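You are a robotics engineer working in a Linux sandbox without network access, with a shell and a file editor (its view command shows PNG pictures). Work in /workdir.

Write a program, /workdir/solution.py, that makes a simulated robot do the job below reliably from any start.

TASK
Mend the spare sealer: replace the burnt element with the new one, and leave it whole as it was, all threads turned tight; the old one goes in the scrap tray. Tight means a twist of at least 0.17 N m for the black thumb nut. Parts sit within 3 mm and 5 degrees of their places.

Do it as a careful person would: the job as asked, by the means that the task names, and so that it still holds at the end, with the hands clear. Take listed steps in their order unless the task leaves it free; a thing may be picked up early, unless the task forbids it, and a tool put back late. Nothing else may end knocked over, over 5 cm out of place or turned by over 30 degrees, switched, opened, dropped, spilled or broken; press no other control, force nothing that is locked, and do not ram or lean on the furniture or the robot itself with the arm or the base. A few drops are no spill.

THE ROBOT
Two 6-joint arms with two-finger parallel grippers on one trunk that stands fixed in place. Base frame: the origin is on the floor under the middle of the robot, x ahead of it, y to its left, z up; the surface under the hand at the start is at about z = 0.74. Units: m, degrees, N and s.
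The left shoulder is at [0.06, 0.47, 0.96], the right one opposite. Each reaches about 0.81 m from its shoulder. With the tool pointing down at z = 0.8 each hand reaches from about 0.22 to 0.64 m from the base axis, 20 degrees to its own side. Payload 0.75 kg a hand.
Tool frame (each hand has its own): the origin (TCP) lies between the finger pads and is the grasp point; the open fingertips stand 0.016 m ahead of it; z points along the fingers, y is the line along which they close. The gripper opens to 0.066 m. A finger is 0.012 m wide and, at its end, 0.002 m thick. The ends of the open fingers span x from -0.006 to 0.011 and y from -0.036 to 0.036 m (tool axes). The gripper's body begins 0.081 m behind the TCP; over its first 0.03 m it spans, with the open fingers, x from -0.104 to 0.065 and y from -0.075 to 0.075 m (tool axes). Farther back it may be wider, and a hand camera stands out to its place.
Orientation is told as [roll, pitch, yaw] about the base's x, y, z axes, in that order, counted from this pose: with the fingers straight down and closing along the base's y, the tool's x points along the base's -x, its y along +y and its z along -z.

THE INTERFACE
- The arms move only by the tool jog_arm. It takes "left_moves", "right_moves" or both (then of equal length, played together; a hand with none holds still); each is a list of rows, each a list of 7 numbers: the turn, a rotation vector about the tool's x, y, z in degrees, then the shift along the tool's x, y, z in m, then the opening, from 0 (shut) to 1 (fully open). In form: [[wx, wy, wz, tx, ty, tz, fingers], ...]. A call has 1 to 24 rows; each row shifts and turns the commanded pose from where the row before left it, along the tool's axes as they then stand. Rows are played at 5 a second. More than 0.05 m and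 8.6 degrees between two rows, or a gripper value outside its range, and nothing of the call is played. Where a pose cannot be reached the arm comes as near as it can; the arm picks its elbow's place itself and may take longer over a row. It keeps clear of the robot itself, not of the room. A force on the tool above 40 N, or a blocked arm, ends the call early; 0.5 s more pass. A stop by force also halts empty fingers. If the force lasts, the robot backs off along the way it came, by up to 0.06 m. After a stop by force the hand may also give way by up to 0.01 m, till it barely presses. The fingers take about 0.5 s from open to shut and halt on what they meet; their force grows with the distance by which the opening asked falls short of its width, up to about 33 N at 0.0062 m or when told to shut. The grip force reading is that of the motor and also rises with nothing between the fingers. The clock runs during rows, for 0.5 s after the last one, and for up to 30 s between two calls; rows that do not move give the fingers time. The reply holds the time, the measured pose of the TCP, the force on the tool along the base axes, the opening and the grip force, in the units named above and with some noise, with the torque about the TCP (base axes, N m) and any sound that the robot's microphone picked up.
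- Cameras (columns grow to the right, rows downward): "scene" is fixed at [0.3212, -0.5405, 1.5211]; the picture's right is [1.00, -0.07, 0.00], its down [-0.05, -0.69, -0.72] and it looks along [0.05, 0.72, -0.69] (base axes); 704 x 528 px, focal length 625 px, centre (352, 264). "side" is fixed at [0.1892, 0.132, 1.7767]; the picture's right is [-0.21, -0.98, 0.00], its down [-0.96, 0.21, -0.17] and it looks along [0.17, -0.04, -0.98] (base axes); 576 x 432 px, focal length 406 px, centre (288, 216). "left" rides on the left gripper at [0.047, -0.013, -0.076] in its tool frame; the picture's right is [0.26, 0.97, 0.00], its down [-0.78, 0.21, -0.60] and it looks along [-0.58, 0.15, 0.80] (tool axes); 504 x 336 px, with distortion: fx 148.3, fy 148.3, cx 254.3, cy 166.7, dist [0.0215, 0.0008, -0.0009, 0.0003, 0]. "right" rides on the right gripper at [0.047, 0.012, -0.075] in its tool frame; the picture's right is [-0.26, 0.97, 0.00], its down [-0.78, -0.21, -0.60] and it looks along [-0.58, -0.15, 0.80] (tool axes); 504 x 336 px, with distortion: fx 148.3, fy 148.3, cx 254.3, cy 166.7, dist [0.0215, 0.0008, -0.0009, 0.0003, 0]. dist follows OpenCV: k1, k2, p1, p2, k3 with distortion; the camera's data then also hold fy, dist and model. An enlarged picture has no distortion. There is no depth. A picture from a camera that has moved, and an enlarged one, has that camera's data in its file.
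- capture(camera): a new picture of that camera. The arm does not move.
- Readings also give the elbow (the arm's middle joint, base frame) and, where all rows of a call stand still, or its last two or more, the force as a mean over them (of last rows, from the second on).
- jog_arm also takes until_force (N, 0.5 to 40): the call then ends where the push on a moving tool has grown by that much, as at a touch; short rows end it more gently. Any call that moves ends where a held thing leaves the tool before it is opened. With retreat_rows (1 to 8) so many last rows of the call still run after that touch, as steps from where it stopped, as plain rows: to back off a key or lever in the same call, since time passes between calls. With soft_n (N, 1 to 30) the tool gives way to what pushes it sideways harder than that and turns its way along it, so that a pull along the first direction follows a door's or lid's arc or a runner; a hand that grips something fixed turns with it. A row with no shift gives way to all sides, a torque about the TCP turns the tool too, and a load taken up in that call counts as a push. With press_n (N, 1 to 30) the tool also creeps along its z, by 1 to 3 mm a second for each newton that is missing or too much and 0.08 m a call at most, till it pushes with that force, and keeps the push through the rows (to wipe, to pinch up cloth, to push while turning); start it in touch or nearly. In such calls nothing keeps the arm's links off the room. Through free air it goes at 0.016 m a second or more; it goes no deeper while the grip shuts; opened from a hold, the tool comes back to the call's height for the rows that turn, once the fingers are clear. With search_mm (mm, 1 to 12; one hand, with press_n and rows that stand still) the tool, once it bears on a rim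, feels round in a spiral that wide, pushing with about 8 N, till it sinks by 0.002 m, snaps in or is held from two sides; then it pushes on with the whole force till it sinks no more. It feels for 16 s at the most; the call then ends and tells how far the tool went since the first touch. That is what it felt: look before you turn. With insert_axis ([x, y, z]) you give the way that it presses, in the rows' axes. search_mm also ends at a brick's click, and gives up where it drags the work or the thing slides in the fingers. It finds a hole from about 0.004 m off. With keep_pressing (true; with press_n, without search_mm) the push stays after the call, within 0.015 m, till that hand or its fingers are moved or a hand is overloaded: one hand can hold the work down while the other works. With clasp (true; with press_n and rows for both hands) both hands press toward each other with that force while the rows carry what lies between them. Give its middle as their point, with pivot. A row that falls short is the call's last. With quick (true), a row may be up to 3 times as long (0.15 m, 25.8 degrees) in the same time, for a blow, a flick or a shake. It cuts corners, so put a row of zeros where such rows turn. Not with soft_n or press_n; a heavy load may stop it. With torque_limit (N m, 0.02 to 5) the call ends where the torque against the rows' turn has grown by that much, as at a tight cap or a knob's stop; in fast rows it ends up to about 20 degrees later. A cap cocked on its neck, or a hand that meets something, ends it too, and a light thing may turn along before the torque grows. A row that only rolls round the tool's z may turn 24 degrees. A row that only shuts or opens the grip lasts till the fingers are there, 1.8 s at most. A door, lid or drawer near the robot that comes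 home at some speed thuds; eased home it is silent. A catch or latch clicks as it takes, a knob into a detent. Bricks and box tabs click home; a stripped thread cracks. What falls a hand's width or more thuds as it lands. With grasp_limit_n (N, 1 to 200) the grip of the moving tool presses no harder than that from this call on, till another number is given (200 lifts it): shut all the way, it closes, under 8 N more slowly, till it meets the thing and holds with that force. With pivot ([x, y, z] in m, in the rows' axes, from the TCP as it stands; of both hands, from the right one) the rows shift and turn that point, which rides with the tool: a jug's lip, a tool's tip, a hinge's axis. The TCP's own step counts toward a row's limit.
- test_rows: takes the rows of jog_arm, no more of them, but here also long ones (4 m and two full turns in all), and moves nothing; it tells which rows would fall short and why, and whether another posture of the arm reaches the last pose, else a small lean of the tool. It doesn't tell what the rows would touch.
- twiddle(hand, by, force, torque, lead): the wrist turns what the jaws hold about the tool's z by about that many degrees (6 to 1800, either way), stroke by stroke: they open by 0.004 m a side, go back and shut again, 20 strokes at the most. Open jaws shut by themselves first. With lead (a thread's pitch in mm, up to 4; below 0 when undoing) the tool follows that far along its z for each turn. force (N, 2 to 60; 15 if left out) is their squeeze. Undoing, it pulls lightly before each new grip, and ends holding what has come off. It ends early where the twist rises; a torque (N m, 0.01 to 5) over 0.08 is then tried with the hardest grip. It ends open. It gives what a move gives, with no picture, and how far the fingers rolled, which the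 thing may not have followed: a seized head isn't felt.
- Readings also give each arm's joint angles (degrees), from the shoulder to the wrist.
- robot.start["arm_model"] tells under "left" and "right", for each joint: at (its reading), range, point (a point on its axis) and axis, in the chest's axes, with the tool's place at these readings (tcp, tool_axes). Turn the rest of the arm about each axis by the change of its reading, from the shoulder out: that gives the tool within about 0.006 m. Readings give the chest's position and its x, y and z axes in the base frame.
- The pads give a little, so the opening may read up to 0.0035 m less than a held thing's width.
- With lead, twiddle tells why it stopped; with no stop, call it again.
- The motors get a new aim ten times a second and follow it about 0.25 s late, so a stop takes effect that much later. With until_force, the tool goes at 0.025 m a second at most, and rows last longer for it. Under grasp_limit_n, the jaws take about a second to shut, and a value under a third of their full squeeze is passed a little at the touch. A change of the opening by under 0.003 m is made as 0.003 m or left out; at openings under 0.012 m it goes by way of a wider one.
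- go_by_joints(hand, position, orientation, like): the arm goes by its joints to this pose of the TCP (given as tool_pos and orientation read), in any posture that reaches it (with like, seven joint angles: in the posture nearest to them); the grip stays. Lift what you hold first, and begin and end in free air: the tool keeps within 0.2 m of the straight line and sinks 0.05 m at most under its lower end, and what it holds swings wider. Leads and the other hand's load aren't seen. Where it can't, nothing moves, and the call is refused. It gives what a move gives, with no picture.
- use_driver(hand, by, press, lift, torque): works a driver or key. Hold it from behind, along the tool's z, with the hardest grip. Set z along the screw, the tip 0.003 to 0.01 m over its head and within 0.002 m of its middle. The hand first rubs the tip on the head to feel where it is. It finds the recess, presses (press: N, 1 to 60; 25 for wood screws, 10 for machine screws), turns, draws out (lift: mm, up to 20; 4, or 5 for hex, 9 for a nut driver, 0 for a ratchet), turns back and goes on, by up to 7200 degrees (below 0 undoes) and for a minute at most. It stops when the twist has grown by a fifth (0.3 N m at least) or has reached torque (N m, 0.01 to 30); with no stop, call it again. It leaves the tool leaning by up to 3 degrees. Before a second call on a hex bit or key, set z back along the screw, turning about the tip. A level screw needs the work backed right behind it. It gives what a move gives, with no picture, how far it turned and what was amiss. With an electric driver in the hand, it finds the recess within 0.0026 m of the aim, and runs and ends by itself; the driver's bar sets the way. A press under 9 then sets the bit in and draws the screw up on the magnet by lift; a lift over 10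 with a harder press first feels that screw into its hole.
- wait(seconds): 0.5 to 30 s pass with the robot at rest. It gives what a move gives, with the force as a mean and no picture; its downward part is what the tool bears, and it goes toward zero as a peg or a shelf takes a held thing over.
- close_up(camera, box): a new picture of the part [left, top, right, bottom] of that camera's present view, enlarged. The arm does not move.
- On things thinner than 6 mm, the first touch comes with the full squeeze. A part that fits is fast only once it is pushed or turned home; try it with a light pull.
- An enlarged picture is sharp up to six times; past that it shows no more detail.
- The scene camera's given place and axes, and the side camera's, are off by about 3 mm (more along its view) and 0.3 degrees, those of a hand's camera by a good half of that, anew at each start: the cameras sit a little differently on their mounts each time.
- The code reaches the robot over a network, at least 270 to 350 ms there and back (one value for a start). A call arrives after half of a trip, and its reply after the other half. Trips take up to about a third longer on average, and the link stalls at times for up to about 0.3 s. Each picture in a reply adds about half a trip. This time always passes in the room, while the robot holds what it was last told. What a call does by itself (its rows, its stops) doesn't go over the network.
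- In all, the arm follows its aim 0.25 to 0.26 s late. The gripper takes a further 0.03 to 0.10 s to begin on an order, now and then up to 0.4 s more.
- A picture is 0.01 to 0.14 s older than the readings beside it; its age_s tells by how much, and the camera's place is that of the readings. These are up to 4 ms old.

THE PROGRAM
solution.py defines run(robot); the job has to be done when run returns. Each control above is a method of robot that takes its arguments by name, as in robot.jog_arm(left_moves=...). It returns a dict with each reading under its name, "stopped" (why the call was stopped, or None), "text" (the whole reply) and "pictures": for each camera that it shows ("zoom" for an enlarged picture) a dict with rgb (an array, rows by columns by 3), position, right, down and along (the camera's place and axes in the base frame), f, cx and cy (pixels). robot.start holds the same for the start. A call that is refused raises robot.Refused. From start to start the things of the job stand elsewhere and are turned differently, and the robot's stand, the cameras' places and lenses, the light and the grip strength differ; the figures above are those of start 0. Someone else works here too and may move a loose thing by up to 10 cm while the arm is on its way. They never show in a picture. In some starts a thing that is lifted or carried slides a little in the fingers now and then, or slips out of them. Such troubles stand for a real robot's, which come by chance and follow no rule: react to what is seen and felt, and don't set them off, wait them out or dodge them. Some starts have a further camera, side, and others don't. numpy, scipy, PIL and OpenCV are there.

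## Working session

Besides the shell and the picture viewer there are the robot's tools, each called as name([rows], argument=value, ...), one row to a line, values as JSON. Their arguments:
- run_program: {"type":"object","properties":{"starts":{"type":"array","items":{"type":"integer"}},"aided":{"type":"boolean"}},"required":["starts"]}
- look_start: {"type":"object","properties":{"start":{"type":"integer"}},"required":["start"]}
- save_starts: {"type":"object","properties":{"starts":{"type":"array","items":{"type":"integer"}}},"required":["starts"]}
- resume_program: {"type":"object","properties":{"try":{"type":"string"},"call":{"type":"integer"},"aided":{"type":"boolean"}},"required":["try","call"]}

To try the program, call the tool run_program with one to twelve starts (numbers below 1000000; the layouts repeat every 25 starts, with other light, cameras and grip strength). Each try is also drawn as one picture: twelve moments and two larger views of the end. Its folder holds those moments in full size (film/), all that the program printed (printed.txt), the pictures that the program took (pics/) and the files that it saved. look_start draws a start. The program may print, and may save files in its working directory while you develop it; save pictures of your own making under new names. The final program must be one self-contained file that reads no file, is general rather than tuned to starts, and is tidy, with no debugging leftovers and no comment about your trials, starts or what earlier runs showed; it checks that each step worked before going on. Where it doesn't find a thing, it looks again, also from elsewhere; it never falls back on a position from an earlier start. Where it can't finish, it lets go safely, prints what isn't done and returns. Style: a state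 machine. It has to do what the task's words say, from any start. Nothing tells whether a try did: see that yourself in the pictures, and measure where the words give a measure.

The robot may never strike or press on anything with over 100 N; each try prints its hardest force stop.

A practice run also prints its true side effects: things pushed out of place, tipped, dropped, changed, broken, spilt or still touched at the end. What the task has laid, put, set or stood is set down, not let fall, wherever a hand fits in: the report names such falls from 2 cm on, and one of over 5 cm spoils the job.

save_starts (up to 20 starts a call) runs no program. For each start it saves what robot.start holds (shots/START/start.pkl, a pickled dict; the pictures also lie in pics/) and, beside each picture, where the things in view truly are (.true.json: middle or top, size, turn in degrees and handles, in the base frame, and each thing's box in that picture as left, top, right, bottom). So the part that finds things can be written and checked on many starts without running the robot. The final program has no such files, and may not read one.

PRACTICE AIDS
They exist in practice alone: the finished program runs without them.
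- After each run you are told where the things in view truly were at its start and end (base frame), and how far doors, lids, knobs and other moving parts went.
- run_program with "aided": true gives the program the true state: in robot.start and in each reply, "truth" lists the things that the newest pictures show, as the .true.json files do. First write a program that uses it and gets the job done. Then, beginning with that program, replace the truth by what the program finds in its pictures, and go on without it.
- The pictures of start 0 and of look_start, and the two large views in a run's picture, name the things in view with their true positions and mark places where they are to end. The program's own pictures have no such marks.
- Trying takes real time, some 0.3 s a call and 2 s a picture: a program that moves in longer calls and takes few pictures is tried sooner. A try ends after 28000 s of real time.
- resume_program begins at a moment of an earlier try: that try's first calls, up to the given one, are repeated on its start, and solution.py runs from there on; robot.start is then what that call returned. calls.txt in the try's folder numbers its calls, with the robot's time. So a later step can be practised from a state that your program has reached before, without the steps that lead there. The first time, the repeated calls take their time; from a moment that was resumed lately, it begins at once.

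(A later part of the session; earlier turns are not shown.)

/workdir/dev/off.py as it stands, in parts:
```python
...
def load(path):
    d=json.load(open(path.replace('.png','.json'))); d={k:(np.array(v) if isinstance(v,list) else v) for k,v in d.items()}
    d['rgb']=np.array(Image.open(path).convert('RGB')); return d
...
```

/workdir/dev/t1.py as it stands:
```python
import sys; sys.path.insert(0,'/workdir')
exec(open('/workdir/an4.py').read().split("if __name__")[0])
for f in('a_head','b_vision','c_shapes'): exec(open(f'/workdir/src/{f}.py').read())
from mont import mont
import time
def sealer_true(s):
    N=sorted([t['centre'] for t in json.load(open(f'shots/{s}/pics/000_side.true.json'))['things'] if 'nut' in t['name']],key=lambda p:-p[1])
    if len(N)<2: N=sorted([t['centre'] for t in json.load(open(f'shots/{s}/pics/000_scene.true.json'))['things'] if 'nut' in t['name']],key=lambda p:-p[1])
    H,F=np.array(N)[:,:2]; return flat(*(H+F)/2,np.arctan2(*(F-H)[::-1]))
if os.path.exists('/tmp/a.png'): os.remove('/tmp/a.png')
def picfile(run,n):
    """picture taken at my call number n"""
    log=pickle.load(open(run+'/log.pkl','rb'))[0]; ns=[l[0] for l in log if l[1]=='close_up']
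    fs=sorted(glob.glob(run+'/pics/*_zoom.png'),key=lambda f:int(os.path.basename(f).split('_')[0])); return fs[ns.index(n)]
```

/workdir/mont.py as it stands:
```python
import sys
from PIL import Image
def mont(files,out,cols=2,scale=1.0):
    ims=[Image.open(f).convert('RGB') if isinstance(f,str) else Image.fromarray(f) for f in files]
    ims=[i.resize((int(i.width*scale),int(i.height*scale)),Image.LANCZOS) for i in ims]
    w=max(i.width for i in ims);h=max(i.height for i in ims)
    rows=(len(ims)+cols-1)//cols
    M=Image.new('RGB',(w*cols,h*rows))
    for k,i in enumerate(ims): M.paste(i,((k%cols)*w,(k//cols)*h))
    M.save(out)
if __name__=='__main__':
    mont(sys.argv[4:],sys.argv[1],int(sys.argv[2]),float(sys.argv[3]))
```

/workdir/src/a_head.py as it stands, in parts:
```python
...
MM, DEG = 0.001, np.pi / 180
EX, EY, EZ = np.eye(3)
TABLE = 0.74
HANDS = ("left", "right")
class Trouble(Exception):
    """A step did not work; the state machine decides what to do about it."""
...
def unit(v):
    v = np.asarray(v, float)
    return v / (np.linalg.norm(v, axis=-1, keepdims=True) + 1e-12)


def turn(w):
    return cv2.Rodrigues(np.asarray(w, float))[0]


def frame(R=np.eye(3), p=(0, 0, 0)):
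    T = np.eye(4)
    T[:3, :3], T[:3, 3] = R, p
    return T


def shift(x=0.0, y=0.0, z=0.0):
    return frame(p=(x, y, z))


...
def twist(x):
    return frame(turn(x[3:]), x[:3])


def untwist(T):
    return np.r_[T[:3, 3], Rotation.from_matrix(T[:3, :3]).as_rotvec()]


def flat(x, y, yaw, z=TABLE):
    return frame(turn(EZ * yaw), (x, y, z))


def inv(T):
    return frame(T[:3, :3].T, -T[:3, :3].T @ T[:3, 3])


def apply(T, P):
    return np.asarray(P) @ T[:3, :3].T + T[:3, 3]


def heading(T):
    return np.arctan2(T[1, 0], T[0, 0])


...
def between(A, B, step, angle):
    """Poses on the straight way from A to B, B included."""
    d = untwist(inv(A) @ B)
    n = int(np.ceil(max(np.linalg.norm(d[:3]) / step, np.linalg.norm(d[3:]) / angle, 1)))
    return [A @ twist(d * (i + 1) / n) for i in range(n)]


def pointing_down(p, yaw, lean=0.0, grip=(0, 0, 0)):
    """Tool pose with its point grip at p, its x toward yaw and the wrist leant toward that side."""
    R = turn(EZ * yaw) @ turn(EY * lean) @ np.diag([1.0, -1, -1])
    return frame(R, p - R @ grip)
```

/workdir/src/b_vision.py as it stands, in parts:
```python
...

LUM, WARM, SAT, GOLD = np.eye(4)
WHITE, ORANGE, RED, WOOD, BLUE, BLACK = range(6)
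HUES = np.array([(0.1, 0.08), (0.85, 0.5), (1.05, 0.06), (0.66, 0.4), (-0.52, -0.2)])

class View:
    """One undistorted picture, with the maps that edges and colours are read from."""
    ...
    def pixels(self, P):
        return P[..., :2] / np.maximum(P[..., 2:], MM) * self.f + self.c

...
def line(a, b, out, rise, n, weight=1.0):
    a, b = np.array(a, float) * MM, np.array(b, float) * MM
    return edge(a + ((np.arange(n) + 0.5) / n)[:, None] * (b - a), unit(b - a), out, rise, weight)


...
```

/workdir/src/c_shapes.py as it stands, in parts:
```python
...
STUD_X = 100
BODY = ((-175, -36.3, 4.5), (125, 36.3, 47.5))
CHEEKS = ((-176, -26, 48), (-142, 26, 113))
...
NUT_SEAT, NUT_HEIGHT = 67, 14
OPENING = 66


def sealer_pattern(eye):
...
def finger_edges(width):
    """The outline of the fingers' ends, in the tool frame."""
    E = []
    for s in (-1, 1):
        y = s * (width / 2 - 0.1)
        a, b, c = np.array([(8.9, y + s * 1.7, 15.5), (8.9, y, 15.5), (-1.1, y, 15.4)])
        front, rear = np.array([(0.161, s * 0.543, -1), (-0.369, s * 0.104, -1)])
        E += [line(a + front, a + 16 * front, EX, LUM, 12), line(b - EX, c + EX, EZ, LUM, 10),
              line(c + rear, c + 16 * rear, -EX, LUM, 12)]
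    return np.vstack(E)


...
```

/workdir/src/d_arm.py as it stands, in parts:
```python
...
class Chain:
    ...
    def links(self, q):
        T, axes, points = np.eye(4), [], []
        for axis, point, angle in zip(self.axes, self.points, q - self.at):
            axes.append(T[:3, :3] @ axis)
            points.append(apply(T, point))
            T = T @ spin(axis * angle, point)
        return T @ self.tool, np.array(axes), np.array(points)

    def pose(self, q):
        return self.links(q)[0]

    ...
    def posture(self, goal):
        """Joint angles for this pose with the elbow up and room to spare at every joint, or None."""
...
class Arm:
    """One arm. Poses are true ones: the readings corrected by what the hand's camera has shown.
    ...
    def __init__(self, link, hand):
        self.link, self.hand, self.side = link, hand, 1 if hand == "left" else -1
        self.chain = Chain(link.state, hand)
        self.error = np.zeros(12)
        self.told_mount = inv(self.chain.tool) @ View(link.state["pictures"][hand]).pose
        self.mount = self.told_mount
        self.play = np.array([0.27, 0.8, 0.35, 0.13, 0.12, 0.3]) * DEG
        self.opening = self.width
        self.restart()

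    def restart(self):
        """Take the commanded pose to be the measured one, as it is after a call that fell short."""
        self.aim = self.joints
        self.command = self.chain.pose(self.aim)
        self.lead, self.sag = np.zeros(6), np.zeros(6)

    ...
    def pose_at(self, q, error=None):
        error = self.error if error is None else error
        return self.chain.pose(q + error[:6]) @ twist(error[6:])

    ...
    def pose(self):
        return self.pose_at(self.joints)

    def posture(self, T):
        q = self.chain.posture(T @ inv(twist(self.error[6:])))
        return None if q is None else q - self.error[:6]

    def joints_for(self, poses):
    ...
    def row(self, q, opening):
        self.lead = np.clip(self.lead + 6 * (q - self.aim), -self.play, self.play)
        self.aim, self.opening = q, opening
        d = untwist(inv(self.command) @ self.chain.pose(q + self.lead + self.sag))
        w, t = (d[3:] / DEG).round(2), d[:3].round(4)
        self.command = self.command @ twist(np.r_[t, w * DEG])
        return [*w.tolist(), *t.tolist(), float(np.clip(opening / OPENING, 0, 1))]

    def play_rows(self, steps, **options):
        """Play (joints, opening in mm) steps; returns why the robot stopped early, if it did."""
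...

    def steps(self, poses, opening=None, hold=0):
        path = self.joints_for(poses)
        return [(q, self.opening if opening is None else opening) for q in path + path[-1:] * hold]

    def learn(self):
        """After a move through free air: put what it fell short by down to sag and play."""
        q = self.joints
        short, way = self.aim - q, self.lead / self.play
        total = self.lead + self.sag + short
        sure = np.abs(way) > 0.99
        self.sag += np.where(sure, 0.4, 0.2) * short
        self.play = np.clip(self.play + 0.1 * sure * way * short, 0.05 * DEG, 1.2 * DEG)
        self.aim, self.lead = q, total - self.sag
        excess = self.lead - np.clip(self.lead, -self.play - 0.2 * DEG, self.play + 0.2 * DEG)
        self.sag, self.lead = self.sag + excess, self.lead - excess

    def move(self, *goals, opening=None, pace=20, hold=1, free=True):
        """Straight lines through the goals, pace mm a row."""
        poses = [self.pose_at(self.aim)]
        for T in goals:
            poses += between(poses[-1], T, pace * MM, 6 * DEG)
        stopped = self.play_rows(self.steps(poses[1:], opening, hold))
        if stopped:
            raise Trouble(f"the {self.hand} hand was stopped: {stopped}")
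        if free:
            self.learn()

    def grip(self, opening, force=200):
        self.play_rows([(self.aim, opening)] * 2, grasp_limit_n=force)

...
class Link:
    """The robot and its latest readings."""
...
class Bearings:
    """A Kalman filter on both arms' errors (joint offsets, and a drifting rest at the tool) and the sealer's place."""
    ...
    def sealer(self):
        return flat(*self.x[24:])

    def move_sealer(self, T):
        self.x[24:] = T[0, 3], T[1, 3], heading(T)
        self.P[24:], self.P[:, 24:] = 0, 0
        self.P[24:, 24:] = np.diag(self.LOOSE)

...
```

```bash
cd /workdir && python3 - <<'E'
import re
p='src/c_shapes.py'; s=open(p).read()
s=s.replace("""        E += [line(a + front, a + 16 * front, EX, LUM, 12), line(b - EX, c + EX, EZ, LUM, 10),
              line(c + rear, c + 16 * rear, -EX, LUM, 12)]""","""        E += [line(a + front, a + 16 * front, EX, VIVID, 12), line(b - EX, c + EX, EZ, VIVID, 10),
              line(c + rear, c + 16 * rear, -EX, VIVID, 12)]""")
open(p,'w').write(s)
p='src/b_vision.py'; s=open(p).read()
s=s.replace("LUM, WARM, SAT, GOLD = np.eye(4)\n","LUM, WARM, SAT, GOLD = np.eye(4)\nVIVID = LUM + 0.5 * SAT\n")
open(p,'w').write(s)
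E
cat > src/e_room.py <<'E'


# ---------------------------------------------------------------- keeping clear

def wire(box, pitch=8):
    """Points along the edges of a box (mm), in metres."""
    lo, hi = np.array(box, float)
    axes = [np.linspace(a, b, int((b - a) / pitch) + 2) for a, b in zip(lo, hi)]
    P = np.stack(np.meshgrid(*axes), -1).reshape(-1, 3)
    return P[((P == lo) | (P == hi)).sum(1) >= 2] * MM


def box_distance(P, boxes):
    boxes = np.array(boxes)[:, :, None] * MM
    outside = np.maximum(np.maximum(boxes[:, 0] - P, P - boxes[:, 1]), 0)
    return np.sqrt((outside ** 2).sum(-1).min())


class Room:
    """Keeps the hands, their loads and the forearms off the sealer and the leaflet behind it."""

    HAND = (((-16, -76, -100), (16, 76, -69)), ((16, -25, -100), (65, 25, -70)),
            ((-104, -24, -135), (-20, 24, -88)), ((-30, -30, -230), (30, 30, -96)))
    RAISED = frame(turn(-115 * DEG * EY), (-159 * MM, 0, 100 * MM))
    TALL = np.vstack([wire(CHEEKS), apply(RAISED, wire(((0, -16, -8), (295, 16, 35)))),
                      apply(RAISED, wire(((85, -8, -33), (240, 8, -8)))),
                      [(x * MM, (175 + 0.7 * z) * MM, z * MM) for x in range(-250, 300, 25) for z in range(0, 270, 25)]])
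    LOW = np.vstack([wire(BODY), wire(((-110, -10, 48), (110, 10, 67)))]
                    + [wire(((x - 10, -10, 67), (x + 10, 10, 82))) for x in (-STUD_X, STUD_X)])
    MARGIN = 12 * MM

    def __init__(self, bearings):
        self.bearings = bearings

    def clearance(self, arm, q, opening=45):
        T, _, points = arm.chain.links(q + arm.error[:6])
        here = inv(T @ twist(arm.error[6:])) @ self.bearings.sealer
        tall, y = apply(here, self.TALL), opening / 2
        fingers = (((-28, -y - 26, -69), (25, y + 26, -30)), ((-18, -y - 22, -30), (19, y + 22, -5)), ((-8, -y - 13, -5), (13, y + 13, 16)))
        found = [box_distance(tall, self.HAND + fingers), box_distance(apply(here, self.LOW), self.HAND)]
        if arm.load is not None:
            found.append(box_distance(apply(inv(arm.load.held), tall), [arm.load.box]))
        elbow, wrist = apply(inv(self.bearings.sealer), points[[2, 4]])
        along = np.clip((self.TALL - elbow) @ (wrist - elbow) / np.sum((wrist - elbow) ** 2), 0, 1)
        found.append(np.linalg.norm(self.TALL - elbow - along[:, None] * (wrist - elbow), axis=1).min() - 45 * MM)
        return min(found)

    def allows(self, arm, *poses, opening=45):
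        for T in poses:
            q = arm.posture(T)
            if q is None or self.clearance(arm, q, opening) < self.MARGIN:
                return False
        return True

    def route(self, arm, goal, opening):
        """Joint angles on a clear way to the goal."""
        start, end = arm.pose_at(arm.aim), arm.posture(goal)
        if end is None:
            raise Trouble(f"the {arm.hand} hand cannot reach there")
        floor = min(start[2, 3], goal[2, 3], TABLE + 0.11) - 4 * MM
        margin = min(self.MARGIN, *[self.clearance(arm, q, opening) - 2 * MM for q in (arm.aim, end)])
        away = self.bearings.sealer[:3, :3]
        for detour in ((0, 0, 0), (0, 0, 30), (30, -30, 10), (0, -60, 10), (60, 0, 10), (60, -60, 20), (0, -120, 20), (50, -150, 50)):
            stops = [arm.posture(shift(*away @ detour * MM) @ T) for T in (start, goal)] if any(detour) else []
            for way in ([q] for q in stops), [stops]:
                for vias in way:
                    if all(q is not None for q in vias):
                        path = arm.sweep([arm.aim, *vias, end])
                        if all(arm.pose_at(q)[2, 3] > floor and self.clearance(arm, q, opening) > margin for q in path):
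                            return path
        raise Trouble(f"there is no clear way for the {arm.hand} hand")

    def travel(self, arm, goal, opening=None):
        opening = arm.opening if opening is None else opening
        arm.follow(self.route(arm, goal, max(opening, arm.width)), opening)

    def vantages(self, arm, target, distance):
        """Poses from which the hand's camera sees the target from the robot's side, the most upright first."""
        home = np.arctan2(*(arm.chain.shoulder - target)[1::-1]) % (2 * np.pi)
        for lean in np.arange(10, 61, 10) * DEG:
            for share in (0.3, 0.0, 0.6, 1.0):
                eye = arm.mount[:3, 3] + distance * unit((-0.18, 0, 1))
                T = pointing_down(target, np.pi + share * (home - np.pi), lean, eye)
                if self.allows(arm, T, shift(0.015, 0, 0) @ T, opening=OPENING):
                    yield T
                    break

    def strokes(self, arm, point):
        """The best way to turn a nut at this point: merit, lean, and the tool's yaws from clockwise-most on."""
        yaws = np.arctan2(*(arm.chain.shoulder - point)[1::-1]) + np.arange(-160, 161, 8) * DEG
        best = (-np.inf, 0.0, yaws[:0])
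        for lean in np.array([0, 8, -8, 15, -15, 22, -22, 29, -29]) * DEG:
            if 180 * DEG - 3 * abs(lean) < best[0]:
                break
            run = []
            for yaw in yaws:
                T = pointing_down(point, yaw, lean, NUT_GRIP)
                run = (run + [yaw])[-24:] if self.allows(arm, T, shift(z=0.014) @ T, opening=38) else []
                if run and run[-1] - run[0] - 3 * abs(lean) > best[0]:
                    best = (run[-1] - run[0] - 3 * abs(lean), lean, np.array(run))
        return best
E
python3 - <<'E'
p='/workdir/src/c_shapes.py'; s=open(p).read()
s=s.replace("OPENING = 66\n","OPENING = 66\nNUT_GRIP = np.array([3.5, 0, 11]) * MM\n")
open(p,'w').write(s)
p='/workdir/src/d_arm.py'; s=open(p).read()
s=s.replace("        self.opening = self.width\n        self.restart()","        self.opening, self.load = self.width, None\n        self.restart()")
a=s.index("    def steps(self"); b=s.index("    def learn(self")
s=s[:a]+'''    def sweep(self, postures, pace=30):
        """Joint angles that run evenly through these postures, pace mm a row at the most."""
        path = []
        for a, b in zip(postures, postures[1:]):
            poses = [self.chain.pose(a + (b - a) * s) for s in np.linspace(0, 1, 5)]
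            d = np.array([untwist(inv(A) @ B) for A, B in zip(poses, poses[1:])])
            n = int(4 * max(np.linalg.norm(d[:, :3], axis=1).max() / (pace * MM), np.linalg.norm(d[:, 3:], axis=1).max() / (6.5 * DEG))) + 1
            path += [a + (b - a) * (i + 1) / n for i in range(n)]
        return path

'''+s[b:]
a=s.index("    def move(self"); b=s.index("    def grip(self")
s=s[:a]+'''    def follow(self, path, opening=None, hold=1, free=True):
        opening = self.opening if opening is None else opening
        stopped = self.play_rows([(q, opening) for q in path + path[-1:] * hold])
        if stopped:
            raise Trouble(f"the {self.hand} hand was stopped: {stopped}")
        if free:
            self.learn()

    def move(self, *goals, pace=10, **how):
        """Straight lines through the goals, pace mm a row."""
        poses = [self.pose_at(self.aim)]
        for T in goals:
            poses += between(poses[-1], T, pace * MM, 6.5 * DEG)
        self.follow(self.joints_for(poses[1:]), **how)

'''+s[b:]
open(p,'w').write(s)
E
cat > dev/t2.py <<'E'
exec(open('/workdir/dev/t1.py').read())
for f in('d_arm','e_room'): exec(open(f'/workdir/src/{f}.py').read())
class FakeRobot:
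    def __init__(s,n): s.start=pickle.load(open(f'shots/{n}/start.pkl','rb'))
def world(n):
    link=Link(FakeRobot(n)); arms=[Arm(link,h) for h in HANDS]; B=Bearings(arms); B.move_sealer(sealer_true(n)); return arms,B,Room(B)
np.set_printoptions(precision=1,suppress=True,linewidth=200)
E
cat > /tmp/r.py <<'E'
exec(open('dev/t2.py').read())
for s in range(12):
    arms,B,room=world(s); t=time.time(); o=f'{s} y={B.sealer[1,3]:.2f} '
    for end in(-1,1):
        p=apply(B.sealer,(end*.1,0,.0765))
        for arm in arms:
            m,lean,yaws=room.strokes(arm,p)
            o+=f"| {end} {arm.hand[0]} "+(f"{m/DEG:4.0f} lean {lean/DEG:3.0f} {yaws[0]/DEG%360:3.0f}+{np.ptp(yaws)/DEG:3.0f} " if len(yaws) else '-'*22)
    print(o,f'{time.time()-t:.1f}s')
E
python3 /tmp/r.py
```

```text
0 y=0.10 | -1 l   11 lean -15  58+ 56 | -1 r ----------------------| 1 l   99 lean  15  58+144 | 1 r   83 lean  15 167+128  1.7s
1 y=-0.04 | -1 l  -16 lean  -8  71+  8 | -1 r  -55 lean  29 233+ 32 | 1 l ----------------------| 1 r  184 lean   0 110+184  0.8s
2 y=0.06 | -1 l   11 lean -15  63+ 56 | -1 r ----------------------| 1 l   -7 lean  29  90+ 80 | 1 r  104 lean   8 162+128  1.3s
3 y=0.05 | -1 l    8 lean  -8  92+ 32 | -1 r ----------------------| 1 l  -39 lean  29 107+ 48 | 1 r   83 lean  15 160+128  1.3s
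4 y=-0.10 | -1 l ----------------------| -1 r   -5 lean -15  69+ 40 | 1 l ----------------------| 1 r  184 lean   0  60+184  0.7s
5 y=0.06 | -1 l   11 lean -15  63+ 56 | -1 r ----------------------| 1 l    9 lean  29  81+ 96 | 1 r  152 lean   8 138+176  1.2s
6 y=-0.08 | -1 l ----------------------| -1 r  -39 lean  29 228+ 48 | 1 l ----------------------| 1 r  184 lean   0  80+184  0.5s
7 y=0.05 | -1 l   11 lean -15  62+ 56 | -1 r ----------------------| 1 l   -7 lean  29  88+ 80 | 1 r  184 lean   0  90+184  1.1s
8 y=0.09 | -1 l    8 lean  -8  85+ 32 | -1 r ----------------------| 1 l   67 lean  15  74+112 | 1 r   99 lean  15 158+144  1.6s
9 y=0.12 | -1 l   11 lean -15  77+ 56 | -1 r ----------------------| 1 l   46 lean  22  79+112 | 1 r   -7 lean  29 188+ 80  1.3s
10 y=0.09 | -1 l   11 lean -15  80+ 56 | -1 r ----------------------| 1 l   30 lean  22  85+ 96 | 1 r   30 lean  22 179+ 96  1.2s
11 y=-0.09 | -1 l ----------------------| -1 r  -13 lean -15  69+ 32 | 1 l ----------------------| 1 r  184 lean   0  78+184  0.6s
```

```bash
cd /workdir && cat > /tmp/r.py <<'E'
exec(open('dev/t2.py').read())
np.set_printoptions(precision=0,suppress=True,linewidth=220)
S=flat(0,0,-np.pi/2); p=apply(S,(-.1,0,.0765))
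print('yaw ',''.join(f'{y:4d}' for y in range(0,360,10)))
HAND=(((-16, -76, -96), (16, 76, -69)), ((16, -25, -96), (65, 25, -70)),((-104, -24, -135), (-20, 24, -90)), ((-28, -28, -215), (28, 28, -96)))
for lean in(-45,-36,-29,-22,-15,-8,0,8,15,22,29,36,45):
    o=''
    for yaw in range(0,360,10):
        T=pointing_down(p,yaw*DEG,lean*DEG,NUT_GRIP); P=apply(inv(T)@S,Room.TALL)
        d=[box_distance(P,[b]) for b in HAND]; o+=f'{min(min(d)*1e3,99):3.0f}'+'rcbw'[np.argmin(d)]
    print(f'{lean:4d} ',o)
for s in(0,1,3,6,11):
  arms,B,room=world(s); p=apply(B.sealer,(-.1,0,.0765)); print(s,B.sealer[:2,3]*1e3)
  for lean in(-36,-22,-8,0,8,22,36,45):
    o=''
    for yaw in range(0,360,10):
        T=pointing_down(p,yaw*DEG+heading(B.sealer)+np.pi/2,lean*DEG,NUT_GRIP)
        o+='  '+''.join(a.hand[0] if a.posture(T) is not None else '.' for a in arms)
    print(f'{lean:4d} ',o)
E
python3 /tmp/r.py
```

```text
yaw     0  10  20  30  40  50  60  70  80  90 100 110 120 130 140 150 160 170 180 190 200 210 220 230 240 250 260 270 280 290 300 310 320 330 340 350
 -45   32r 41r 47r 55r 59c 64c 69c 74c 78c 80c 78c 74c 69c 64c 59c 55r 47r 41r 32r 20r  9r  1r  0r  0r  0r  0r  0r  0r  0r  0r  0r  0r  0r  1r  9r 20r
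 -36   21r 34r 43c 44c 47c 50c 54c 58c 62c 64c 62c 58c 54c 50c 47c 44c 43c 34r 21r  9r  0r  0r  0r  0r  0r  0r  0r  0r  0r  0r  0r  0r  0r  0r  0r  9r
 -29   12r 25r 38r 38c 39c 40c 43c 46c 50c 52c 50c 46c 43c 40c 39c 38c 38r 25r 12r  0r  0r  0r  0r  0r  0r  0b  0b  0b  0b  0b  0r  0r  0r  0r  0r  0r
 -22    3r 16r 29r 33c 32c 32c 33c 36c 39c 42c 39c 36c 33c 32c 32c 33c 29r 16r  3r  0r  0r  0r  0r  0r  0w  0b  0b  0b  0b  0b  0w  0r  0r  0r  0r  0r
 -15    1r  7r 20r 28c 24c 23c 23c 25c 29c 31c 29c 25c 23c 23c 24c 28c 20r  7r  1r  0r  0r  0r  0r  6r  0w  0b  0b  0b  0b  0b  0w  6r  0r  0r  0r  0r
  -8    1r  3r 10r 23r 20c 14c 13c 13c 16c 19c 16c 13c 13c 14c 20c 23r 10r  3r  1r  0r  2r  0r  6r 10w  2b  0b  0b  0b  0b  0b  2b 10w  6r  0r  2r  0r
   0    2r  2r  3r 12r 21c 13c  7c  7c  8c  8c  8c  7c  7c 13c 21c 12r  3r  2r  2r  2r  2r  5r 17r 12b  2b  0b  0b  0b  0b  0b  2b 12b 17r  5r  2r  2r
   8    1r  2r  2r  0r 13r  9c  0c  2c  2c  1c  2c  2c  0c  9c 13r  0r  2r  2r  1r  1r  5r 16r 21b 12b  2b  0b  0b  0b  0b  0b  2b 12b 21b 16r  5r  1r
  15    1r  0r  2r  0r  2r  8w  0c  0c  0c  0c  0c  0c  0c  8w  2r  0r  2r  0r  1r  4r 14r 26r 21b 13b  3b  0b  0b  0b  0b  0b  3b 13b 21b 26r 14r  4r
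  22    2r  0r  0r  0r  0r  2r  0c  0c  0c  0c  0c  0c  0c  2r  0r  0r  0r  0r  2r 10r 23r 30b 24b 16b  8b 10b  9b 11b  9b 10b  8b 16b 24b 30b 23r 10r
  29    6r  0r  0r  0r  0r  0r  0r  0c  0c  0c  0c  0c  0r  0r  0r  0r  0r  0r  6r 19r 33r 34b 29b 25b 25b 24b 27b 29b 27b 24b 25b 25b 29b 34b 33r 19r
  36   15r  3r  0r  0r  0r  0r  0r  0r  0r  0c  0r  0r  0r  0r  0r  0r  0r  3r 15r 29r 41r 41b 39b 39b 39b 41b 45b 47b 45b 41b 39b 39b 39b 41b 41r 29r
  45   27r 15r  3r  0r  0r  0r  0r  0r  0r  0r  0r  0r  0r  0r  0r  0r  3r 15r 27r 40r 47r 52b 54b 56b 59b 63b 67b 69b 67b 63b 59b 56b 54b 52b 47r 40r
0 [454. 102.]
 -36    l.  l.  l.  l.  l.  l.  l.  l.  l.  l.  l.  l.  ..  ..  ..  ..  ..  ..  ..  l.  l.  l.  l.  l.  l.  l.  l.  l.  l.  l.  l.  l.  ..  ..  ..  l.
 -22    l.  l.  l.  l.  l.  l.  l.  l.  l.  l.  l.  l.  l.  l.  l.  l.  l.  l.  l.  l.  l.  l.  l.  l.  l.  l.  l.  l.  l.  l.  l.  l.  l.  ..  l.  l.
  -8    l.  l.  l.  l.  l.  l.  l.  l.  l.  l.  l.  l.  l.  l.  l.  l.  l.  l.  l.  l.  l.  l.  l.  l.  l.  l.  l.  l.  l.  l.  l.  l.  l.  ..  l.  l.
   0    l.  l.  l.  l.  l.  l.  l.  l.  l.  l.  l.  l.  l.  l.  l.  l.  l.  l.  l.  l.  l.  l.  l.  l.  l.  l.  l.  l.  l.  l.  l.  l.  l.  ..  l.  l.
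   8    l.  l.  l.  l.  l.  l.  l.  l.  l.  l.  l.  l.  l.  l.  l.  l.  l.  l.  l.  l.  l.  l.  l.  l.  l.  l.  l.  l.  l.  l.  l.  l.  ..  ..  ..  l.
  22    l.  l.  l.  l.  l.  l.  l.  l.  l.  l.  l.  l.  l.  l.  l.  l.  l.  l.  l.  l.  l.  l.  l.  l.  l.  l.  l.  l.  l.  l.  l.  l.  ..  ..  ..  l.
  36    l.  l.  l.  l.  l.  l.  l.  l.  l.  l.  l.  l.  l.  l.  ..  ..  ..  l.  l.  l.  l.  l.  l.  l.  l.  l.  l.  l.  l.  l.  l.  ..  ..  ..  ..  ..
  45    ..  ..  l.  l.  l.  l.  l.  l.  l.  l.  l.  l.  l.  l.  l.  ..  l.  l.  l.  l.  l.  l.  l.  l.  l.  l.  l.  l.  l.  ..  ..  ..  ..  ..  ..  ..
1 [450. -35.]
 -36    l.  l.  lr  lr  lr  lr  ..  .r  .r  .r  .r  ..  ..  ..  ..  ..  ..  ..  ..  ..  ..  ..  ..  l.  l.  l.  l.  l.  l.  l.  l.  l.  l.  l.  l.  l.
 -22    l.  l.  l.  l.  lr  lr  l.  .r  .r  ..  ..  ..  ..  ..  ..  ..  ..  ..  ..  ..  ..  ..  l.  l.  l.  l.  l.  l.  l.  l.  l.  l.  ..  l.  l.  l.
  -8    l.  l.  l.  l.  l.  l.  l.  l.  l.  l.  ..  ..  ..  ..  ..  ..  ..  ..  ..  l.  l.  l.  l.  l.  l.  l.  l.  l.  l.  l.  l.  l.  ..  ..  l.  l.
   0    l.  l.  l.  l.  l.  l.  l.  l.  l.  l.  l.  l.  l.  l.  l.  l.  l.  l.  l.  l.  l.  l.  l.  l.  l.  l.  l.  l.  l.  l.  l.  l.  ..  ..  l.  l.
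   8    l.  l.  l.  l.  l.  l.  l.  l.  l.  l.  l.  l.  l.  l.  l.  l.  l.  l.  l.  l.  l.  l.  l.  l.  l.  l.  l.  l.  l.  l.  ..  ..  ..  ..  ..  l.
  22    ..  ..  ..  ..  l.  l.  l.  l.  l.  l.  l.  l.  l.  l.  l.  l.  l.  l.  l.  l.  l.  l.  l.  lr  lr  .r  ..  ..  ..  ..  ..  ..  ..  ..  ..  ..
  36    ..  ..  ..  ..  ..  l.  l.  l.  l.  l.  l.  l.  l.  l.  l.  l.  l.  l.  l.  l.  lr  lr  lr  lr  .r  .r  .r  .r  .r  ..  ..  ..  ..  ..  ..  ..
  45    ..  ..  ..  ..  ..  ..  l.  l.  l.  l.  l.  l.  l.  ..  ..  ..  l.  l.  l.  lr  lr  lr  lr  lr  .r  .r  .r  .r  .r  .r  ..  ..  ..  ..  ..  ..
3 [473.  52.]
 -36    l.  l.  l.  l.  l.  l.  l.  l.  ..  ..  ..  ..  ..  ..  ..  ..  ..  l.  l.  l.  l.  l.  l.  l.  l.  l.  l.  l.  l.  ..  ..  ..  l.  l.  l.  l.
 -22    l.  l.  l.  l.  l.  l.  l.  l.  l.  l.  l.  l.  l.  l.  l.  l.  l.  l.  l.  l.  l.  l.  l.  l.  l.  l.  l.  l.  l.  l.  ..  l.  l.  l.  l.  l.
  -8    l.  l.  l.  l.  l.  l.  l.  l.  l.  l.  l.  l.  l.  l.  l.  l.  l.  l.  l.  l.  l.  l.  l.  l.  l.  l.  l.  l.  l.  l.  ..  ..  l.  l.  l.  l.
   0    l.  l.  l.  l.  l.  l.  l.  l.  l.  l.  l.  l.  l.  l.  l.  l.  l.  l.  l.  l.  l.  l.  l.  l.  l.  l.  l.  l.  l.  l.  ..  ..  l.  l.  l.  l.
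   8    l.  l.  l.  l.  l.  l.  l.  l.  l.  l.  l.  l.  l.  l.  l.  l.  l.  l.  l.  l.  l.  l.  l.  l.  l.  l.  l.  l.  l.  l.  ..  ..  l.  l.  l.  l.
  22    l.  l.  l.  l.  l.  l.  l.  l.  l.  l.  l.  l.  l.  l.  l.  l.  l.  l.  l.  l.  l.  l.  l.  l.  l.  l.  l.  l.  l.  l.  ..  ..  l.  l.  l.  l.
  36    l.  l.  l.  l.  l.  l.  l.  l.  l.  l.  l.  l.  ..  ..  l.  l.  l.  l.  l.  l.  l.  l.  l.  l.  l.  l.  ..  ..  ..  ..  ..  ..  ..  ..  ..  l.
  45    ..  l.  l.  l.  l.  l.  l.  l.  l.  l.  l.  l.  ..  ..  l.  l.  l.  l.  l.  l.  l.  lr  lr  lr  lr  ..  ..  ..  ..  ..  ..  ..  ..  ..  ..  ..
6 [476. -82.]
 -36    l.  lr  lr  lr  .r  .r  ..  .r  .r  .r  .r  .r  ..  ..  ..  ..  ..  ..  ..  ..  ..  ..  ..  ..  ..  ..  l.  l.  l.  l.  l.  l.  l.  l.  l.  l.
 -22    l.  l.  lr  .r  .r  .r  ..  .r  .r  .r  .r  ..  ..  ..  ..  ..  ..  ..  ..  ..  ..  ..  ..  ..  ..  ..  ..  l.  l.  l.  l.  l.  ..  ..  l.  l.
  -8    ..  ..  ..  ..  ..  ..  ..  ..  ..  ..  ..  ..  ..  ..  ..  ..  ..  ..  ..  ..  ..  ..  ..  ..  ..  ..  ..  ..  ..  ..  ..  ..  ..  ..  ..  ..
   0    ..  ..  ..  ..  ..  ..  ..  ..  ..  ..  ..  ..  ..  ..  ..  ..  ..  ..  ..  ..  ..  ..  ..  ..  ..  ..  ..  ..  ..  ..  ..  ..  ..  ..  ..  ..
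   8    ..  ..  ..  ..  ..  ..  ..  ..  ..  ..  ..  ..  ..  ..  ..  ..  ..  ..  ..  ..  ..  ..  ..  ..  ..  ..  ..  ..  ..  ..  ..  ..  ..  ..  ..  ..
  22    ..  ..  ..  ..  ..  ..  ..  ..  ..  l.  l.  l.  l.  l.  l.  l.  l.  l.  l.  l.  l.  .r  .r  .r  .r  .r  .r  .r  ..  ..  ..  ..  ..  ..  ..  ..
  36    ..  ..  ..  ..  ..  ..  ..  ..  l.  l.  l.  l.  l.  l.  l.  l.  l.  l.  l.  lr  lr  lr  .r  .r  .r  .r  .r  .r  .r  .r  ..  ..  ..  ..  ..  ..
  45    ..  ..  ..  ..  ..  ..  ..  ..  l.  l.  l.  l.  l.  l.  ..  ..  l.  l.  l.  lr  lr  lr  .r  .r  .r  .r  .r  .r  .r  .r  ..  ..  ..  ..  ..  ..
11 [466. -94.]
 -36    lr  lr  lr  .r  .r  ..  .r  .r  .r  .r  .r  .r  ..  ..  ..  ..  ..  ..  ..  ..  ..  ..  ..  ..  l.  l.  l.  l.  l.  l.  l.  ..  l.  l.  l.  lr
 -22    lr  lr  lr  .r  .r  ..  .r  .r  .r  .r  .r  .r  ..  ..  ..  ..  ..  ..  ..  ..  ..  ..  ..  ..  ..  l.  l.  l.  l.  l.  l.  ..  l.  l.  l.  lr
  -8    ..  ..  ..  ..  .r  ..  .r  ..  ..  ..  ..  ..  ..  ..  ..  ..  ..  ..  ..  ..  ..  ..  ..  ..  ..  ..  ..  l.  l.  l.  l.  ..  ..  l.  l.  l.
   0    ..  ..  ..  ..  ..  ..  ..  ..  ..  ..  ..  ..  ..  ..  ..  ..  ..  ..  ..  ..  ..  ..  ..  ..  ..  ..  ..  ..  ..  ..  ..  ..  ..  ..  ..  ..
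   8    ..  ..  ..  ..  ..  ..  ..  ..  ..  ..  ..  l.  l.  l.  l.  l.  l.  ..  ..  ..  ..  ..  ..  ..  ..  ..  ..  ..  ..  ..  ..  ..  ..  ..  ..  ..
  22    ..  ..  ..  ..  ..  ..  ..  l.  l.  l.  l.  l.  l.  l.  l.  l.  l.  lr  lr  lr  lr  .r  .r  .r  .r  .r  .r  .r  .r  .r  ..  ..  ..  ..  ..  ..
  36    ..  ..  ..  ..  ..  ..  l.  l.  l.  l.  l.  l.  l.  l.  l.  l.  l.  lr  lr  lr  lr  .r  .r  .r  .r  .r  .r  .r  .r  .r  ..  ..  ..  ..  ..  ..
  45    ..  ..  ..  ..  ..  ..  l.  l.  l.  l.  l.  l.  l.  ..  ..  l.  l.  lr  lr  lr  lr  .r  .r  ..  .r  .r  .r  .r  .r  .r  ..  ..  ..  ..  ..  ..
```

```bash
cd /workdir && cat > /tmp/r.py <<'E'
exec(open('dev/t2.py').read())
ims=[]
for s,c in((0,'scene'),(0,'side'),(9,'scene'),(9,'side')):
    st=pickle.load(open(f'shots/{s}/start.pkl','rb')); v=View(st['pictures'][c]); im=(255*(v.rgb/255.)**.6).astype(np.uint8).copy()
    for x,z,col in((.15,.86,(255,0,0)),(.17,.88,(0,255,0)),(.19,.90,(255,255,0))):
        P=np.array([(x,y,z) for y in np.arange(-.3,.61,.1)]); 
        for u in v.pixels(apply(inv(v.pose),P)): cv2.circle(im,tuple(u.round().astype(int).tolist()),2,col,-1)
    ims.append(cv2.resize(im,(640,480)))
cv2.imwrite('/tmp/a.png',np.vstack([np.hstack(ims[:2]),np.hstack(ims[2:])])[...,::-1])
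E
python3 /tmp/r.py
```

```text
(no output)
```

View /tmp/a.png

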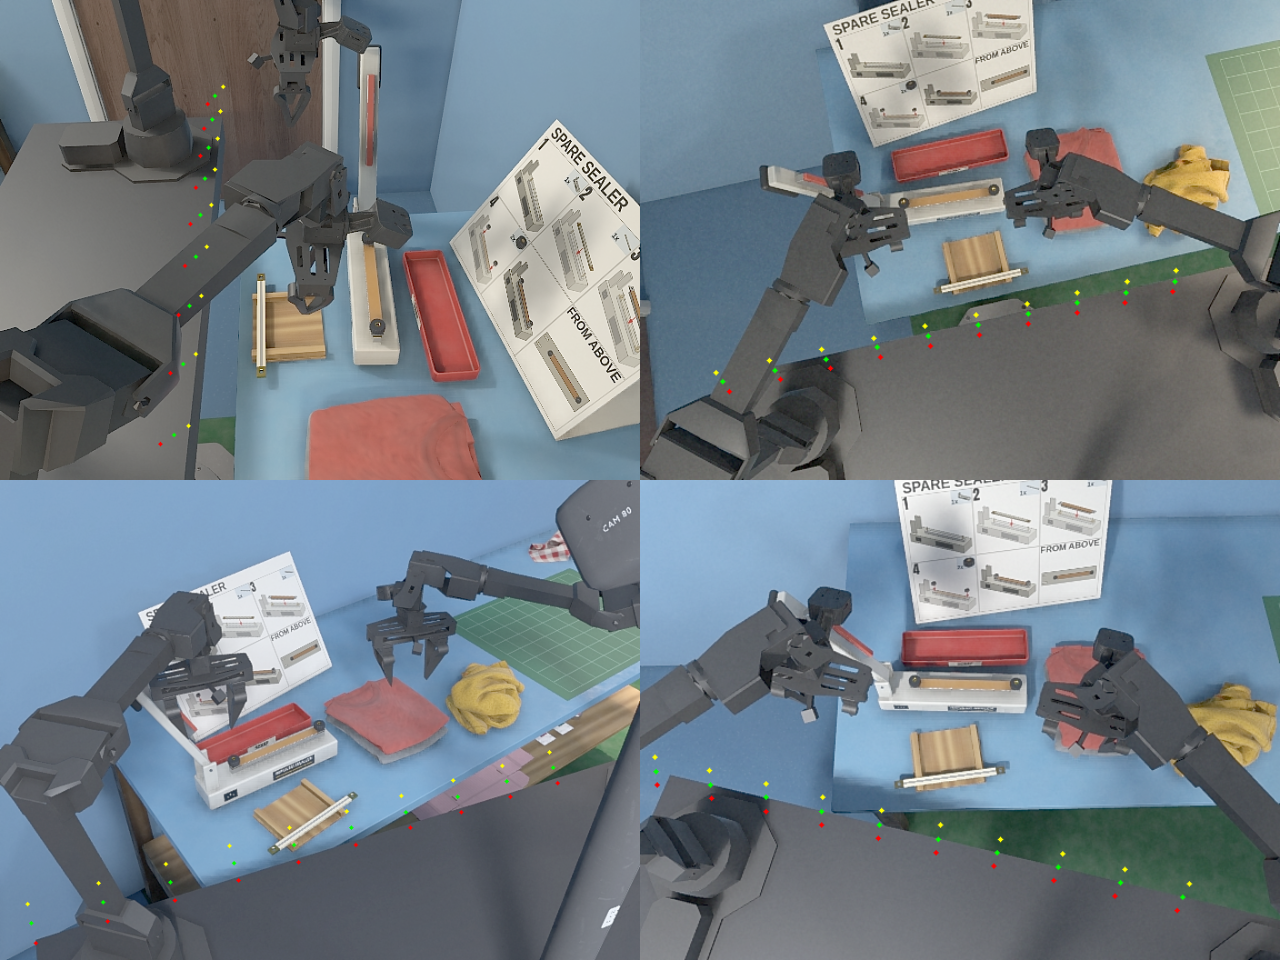

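```bash
cd /workdir && cat > /tmp/r.py <<'E'
exec(open('dev/t2.py').read())
np.set_printoptions(precision=3)
def plane(s,c,a,b,off):
    st=pickle.load(open(f'shots/{s}/start.pkl','rb')); v=View(st['pictures'][c]); k=v.size[0]/640
    r=[v.pose[:3,:3]@np.r_[((np.array(p)-off)*k-v.c)/v.f,1] for p in(a,b)]; n=unit(np.cross(*r)); p=v.pose[:3,3]
    return n[[0,2]],n@p
L=[plane(0,'scene',(224,125),(198,420),(0,0)),plane(0,'side',(900,340),(1190,279),(640,0)),plane(9,'scene',(250,878),(610,769),(0,480)),plane(9,'side',(800,806),(1240,906),(640,480))]
print(np.linalg.lstsq(np.array([l[0] for l in L]),np.array([l[1] for l in L]),rcond=None)[:2])
for s in range(12):
    th={t['name']:t for f in glob.glob(f'shots/{s}/pics/*.true.json') for t in json.load(open(f))['things'] if 'centre' in t}
    print(s,th['new element']['centre'],th['new element']['yaw'],th['strip rest']['centre'],th['scrap tray']['centre'],th['scrap tray']['yaw'])
E
python3 /tmp/r.py; grep -h -i "itself\|self" runs/*/printed.txt | head
```

```text
(array([0.178, 0.815]), array([0.]))
0 [0.263, 0.07, 0.758] -90.0 [0.307, 0.07, 0.748] [0.568, 0.077, 0.753] -90.0
1 [0.261, -0.065, 0.758] -98.0 [0.305, -0.071, 0.748] [0.562, -0.067, 0.753] -92.0
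2 [0.293, 0.042, 0.758] -71.0 [0.334, 0.056, 0.748] [0.584, 0.077, 0.753] -80.0
3 [0.281, 0.03, 0.758] -77.0 [0.323, 0.04, 0.748] [0.577, 0.073, 0.753] -78.0
4 [0.297, -0.095, 0.758] -89.0 [0.341, -0.095, 0.748] [0.593, -0.093, 0.753] -87.0
5 [0.293, -0.013, 0.758] -84.0 [0.337, -0.008, 0.748] [0.589, 0.031, 0.753] -88.0
6 [0.284, -0.048, 0.758] -100.0 [0.327, -0.056, 0.748] [0.57, -0.123, 0.753] -99.0
7 [0.304, 0.101, 0.758] -92.0 [0.348, 0.099, 0.748] [0.586, 0.046, 0.753] -91.0
8 [0.267, 0.06, 0.758] -81.0 [0.31, 0.066, 0.748] [0.549, 0.117, 0.753] -77.0
9 [0.305, 0.113, 0.758] -69.0 [0.346, 0.129, 0.748] [0.592, 0.149, 0.753] -76.0
10 [0.277, 0.149, 0.758] -88.0 [0.321, 0.151, 0.748] [0.585, 0.123, 0.753] -76.0
11 [0.288, -0.046, 0.758] -97.0 [0.332, -0.051, 0.748] [0.589, -0.103, 0.753] -94.0
    self.move(T, pace=5)
    _move(self, *goals, **k)
    stopped = self.play_rows(self.steps(poses[1:], opening, hold))
    path = self.joints_for(poses)
    raise Trouble(f"the {self.hand} hand cannot reach there")
    self.move(T, pace=5)
    _move(self, *goals, **k)
    stopped = self.play_rows(self.steps(poses[1:], opening, hold))
    path = self.joints_for(poses)
    raise Trouble(f"the {self.hand} hand cannot reach there")
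```

```bash
cd /workdir && python3 - <<'E'
p='/workdir/src/e_room.py'; s=open(p).read()
s=s.replace("((-16, -76, -100), (16, 76, -69)), ((16, -25, -100), (65, 25, -70))","((-16, -76, -98), (16, 76, -69)), ((16, -25, -98), (65, 25, -70))")
s=s.replace("    MARGIN = 12 * MM\n","    STAND = np.array([(x, y, z) for x, z in ((0.13, 0.82), (0.178, 0.82), (0.178, 0.79)) for y in np.arange(-0.4, 0.4, 0.015)])\n    MARGIN = 12 * MM\n")
a=s.index("    def clearance"); b=s.index("        if arm.load is not None")
s=s[:a]+'''    def clearance(self, arm, q, opening=45):
        T, _, points = arm.chain.links(q + arm.error[:6])
        T = T @ twist(arm.error[6:])
        here = inv(T) @ self.bearings.sealer
        tall, low = apply(here, self.TALL), np.vstack([apply(here, self.LOW), apply(inv(T), self.STAND)])
        fingers = [((x0, -opening / 2 - y, z0), (x1, opening / 2 + y, z1)) for x0, x1, y, z0, z1 in self.FINGERS]
        found = [box_distance(np.vstack([tall, low]), self.HAND), box_distance(tall, fingers) + 6 * MM,
                 apply(T, self.CORNERS)[:, 2].min() - TABLE - 22 * MM]
'''+s[b:]
s=s.replace("    RAISED = frame","    CORNERS = np.vstack([wire(box, 999) for box in HAND])\n    FINGERS = ((-7, 12, 9, 0, 16), (-11, 13, 17, -12, 0), (-16, 17, 22, -26, -12), (-28, 25, 26, -69, -26))\n    RAISED = frame")
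a=s.index("    def strokes")
s=s[:a]+'''    def standoff(self, arm, T, opening=45):
        """A clear pose some way above T."""
        for step in (0, 0, 45), (20, 0, 40), (10, -30, 35), (40, 0, 25), (0, 0, 20), (20, -20, 15):
            above = shift(*self.bearings.sealer[:3, :3] @ step * MM) @ T
            if self.allows(arm, above, opening=opening):
                return above
        return T

    def strokes(self, arm, point):
        """Ways to turn a nut at this point: merit, lean, and the tool's yaws from the clockwise end on."""
        yaws = np.arctan2(*(arm.chain.shoulder - point)[1::-1]) + np.arange(-175, 176, 7) * DEG
        for lean in np.array([0, 10, -10, 20, -20, 29, -29, 36, -36, 42]) * DEG:
            best, run = [], []
            for yaw in yaws:
                T = pointing_down(point, yaw, lean, NUT_GRIP)
                run = run + [yaw] if self.allows(arm, T, shift(z=0.022) @ T, opening=36) else []
                best = max(best, run, key=len)
            trim = max(0, (len(best) - 26) // 2)
            best = np.array(best[trim:len(best) - trim])
            if len(best) > 4:
                yield np.ptp(best) - abs(lean), lean, best
'''
open(p,'w').write(s)
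E
cat > /tmp/r.py <<'E'
exec(open('dev/t2.py').read())
for s in range(12):
    arms,B,room=world(s); t=time.time(); o=f'{s} y={B.sealer[1,3]:.2f} '
    for end in(-1,1):
        p=apply(B.sealer,(end*.1,0,.0765))
        for arm in arms:
            m,lean,yaws=max(room.strokes(arm,p),key=lambda w:w[0],default=(0,0,[]))
            o+=f"| {end} {arm.hand[0]} "+(f"{m/DEG:4.0f} lean {lean/DEG:3.0f} {yaws[0]/DEG%360:3.0f}+{np.ptp(yaws)/DEG:3.0f} " if len(yaws) else '-'*22)
    print(o,f'{time.time()-t:.1f}s')
E
python3 /tmp/r.py
```

```text
0 y=0.10 | -1 l   90 lean -29  27+119 | -1 r ----------------------| 1 l  125 lean  29  53+154 | 1 r  120 lean  20 161+140  3.0s
1 y=-0.04 | -1 l    8 lean -20  30+ 28 | -1 r   42 lean  42 198+ 84 | 1 l   -0 lean  42 101+ 42 | 1 r  182 lean   0 131+182  3.1s
2 y=0.06 | -1 l   78 lean -20  45+ 98 | -1 r ----------------------| 1 l   62 lean  36  81+ 98 | 1 r  134 lean  20 149+154  2.4s
3 y=0.05 | -1 l   57 lean -20  56+ 77 | -1 r ----------------------| 1 l   41 lean  36  96+ 77 | 1 r  111 lean  29 154+140  2.2s
4 y=-0.10 | -1 l ----------------------| -1 r   48 lean  29 222+ 77 | 1 l ----------------------| 1 r  182 lean   0 121+182  3.2s
5 y=0.06 | -1 l   85 lean -20  38+105 | -1 r ----------------------| 1 l   70 lean  42  73+112 | 1 r  172 lean  10 135+182  2.4s
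6 y=-0.08 | -1 l ----------------------| -1 r   49 lean  42 193+ 91 | 1 l ----------------------| 1 r  182 lean   0 125+182  2.5s
7 y=0.05 | -1 l   78 lean -20  37+ 98 | -1 r ----------------------| 1 l   62 lean  36  79+ 98 | 1 r  182 lean   0 135+182  2.6s
8 y=0.09 | -1 l   85 lean -20  50+105 | -1 r ----------------------| 1 l  111 lean  29  60+140 | 1 r  125 lean  29 153+154  2.6s
9 y=0.12 | -1 l   90 lean -29  44+119 | -1 r ----------------------| 1 l   97 lean  29  72+126 | 1 r   56 lean  42 179+ 98  2.0s
10 y=0.09 | -1 l   85 lean -20  53+105 | -1 r ----------------------| 1 l   83 lean  29  77+112 | 1 r   84 lean  42 164+126  1.6s
11 y=-0.09 | -1 l ----------------------| -1 r   55 lean  29 208+ 84 | 1 l ----------------------| 1 r  182 lean   0 123+182  2.2s
```

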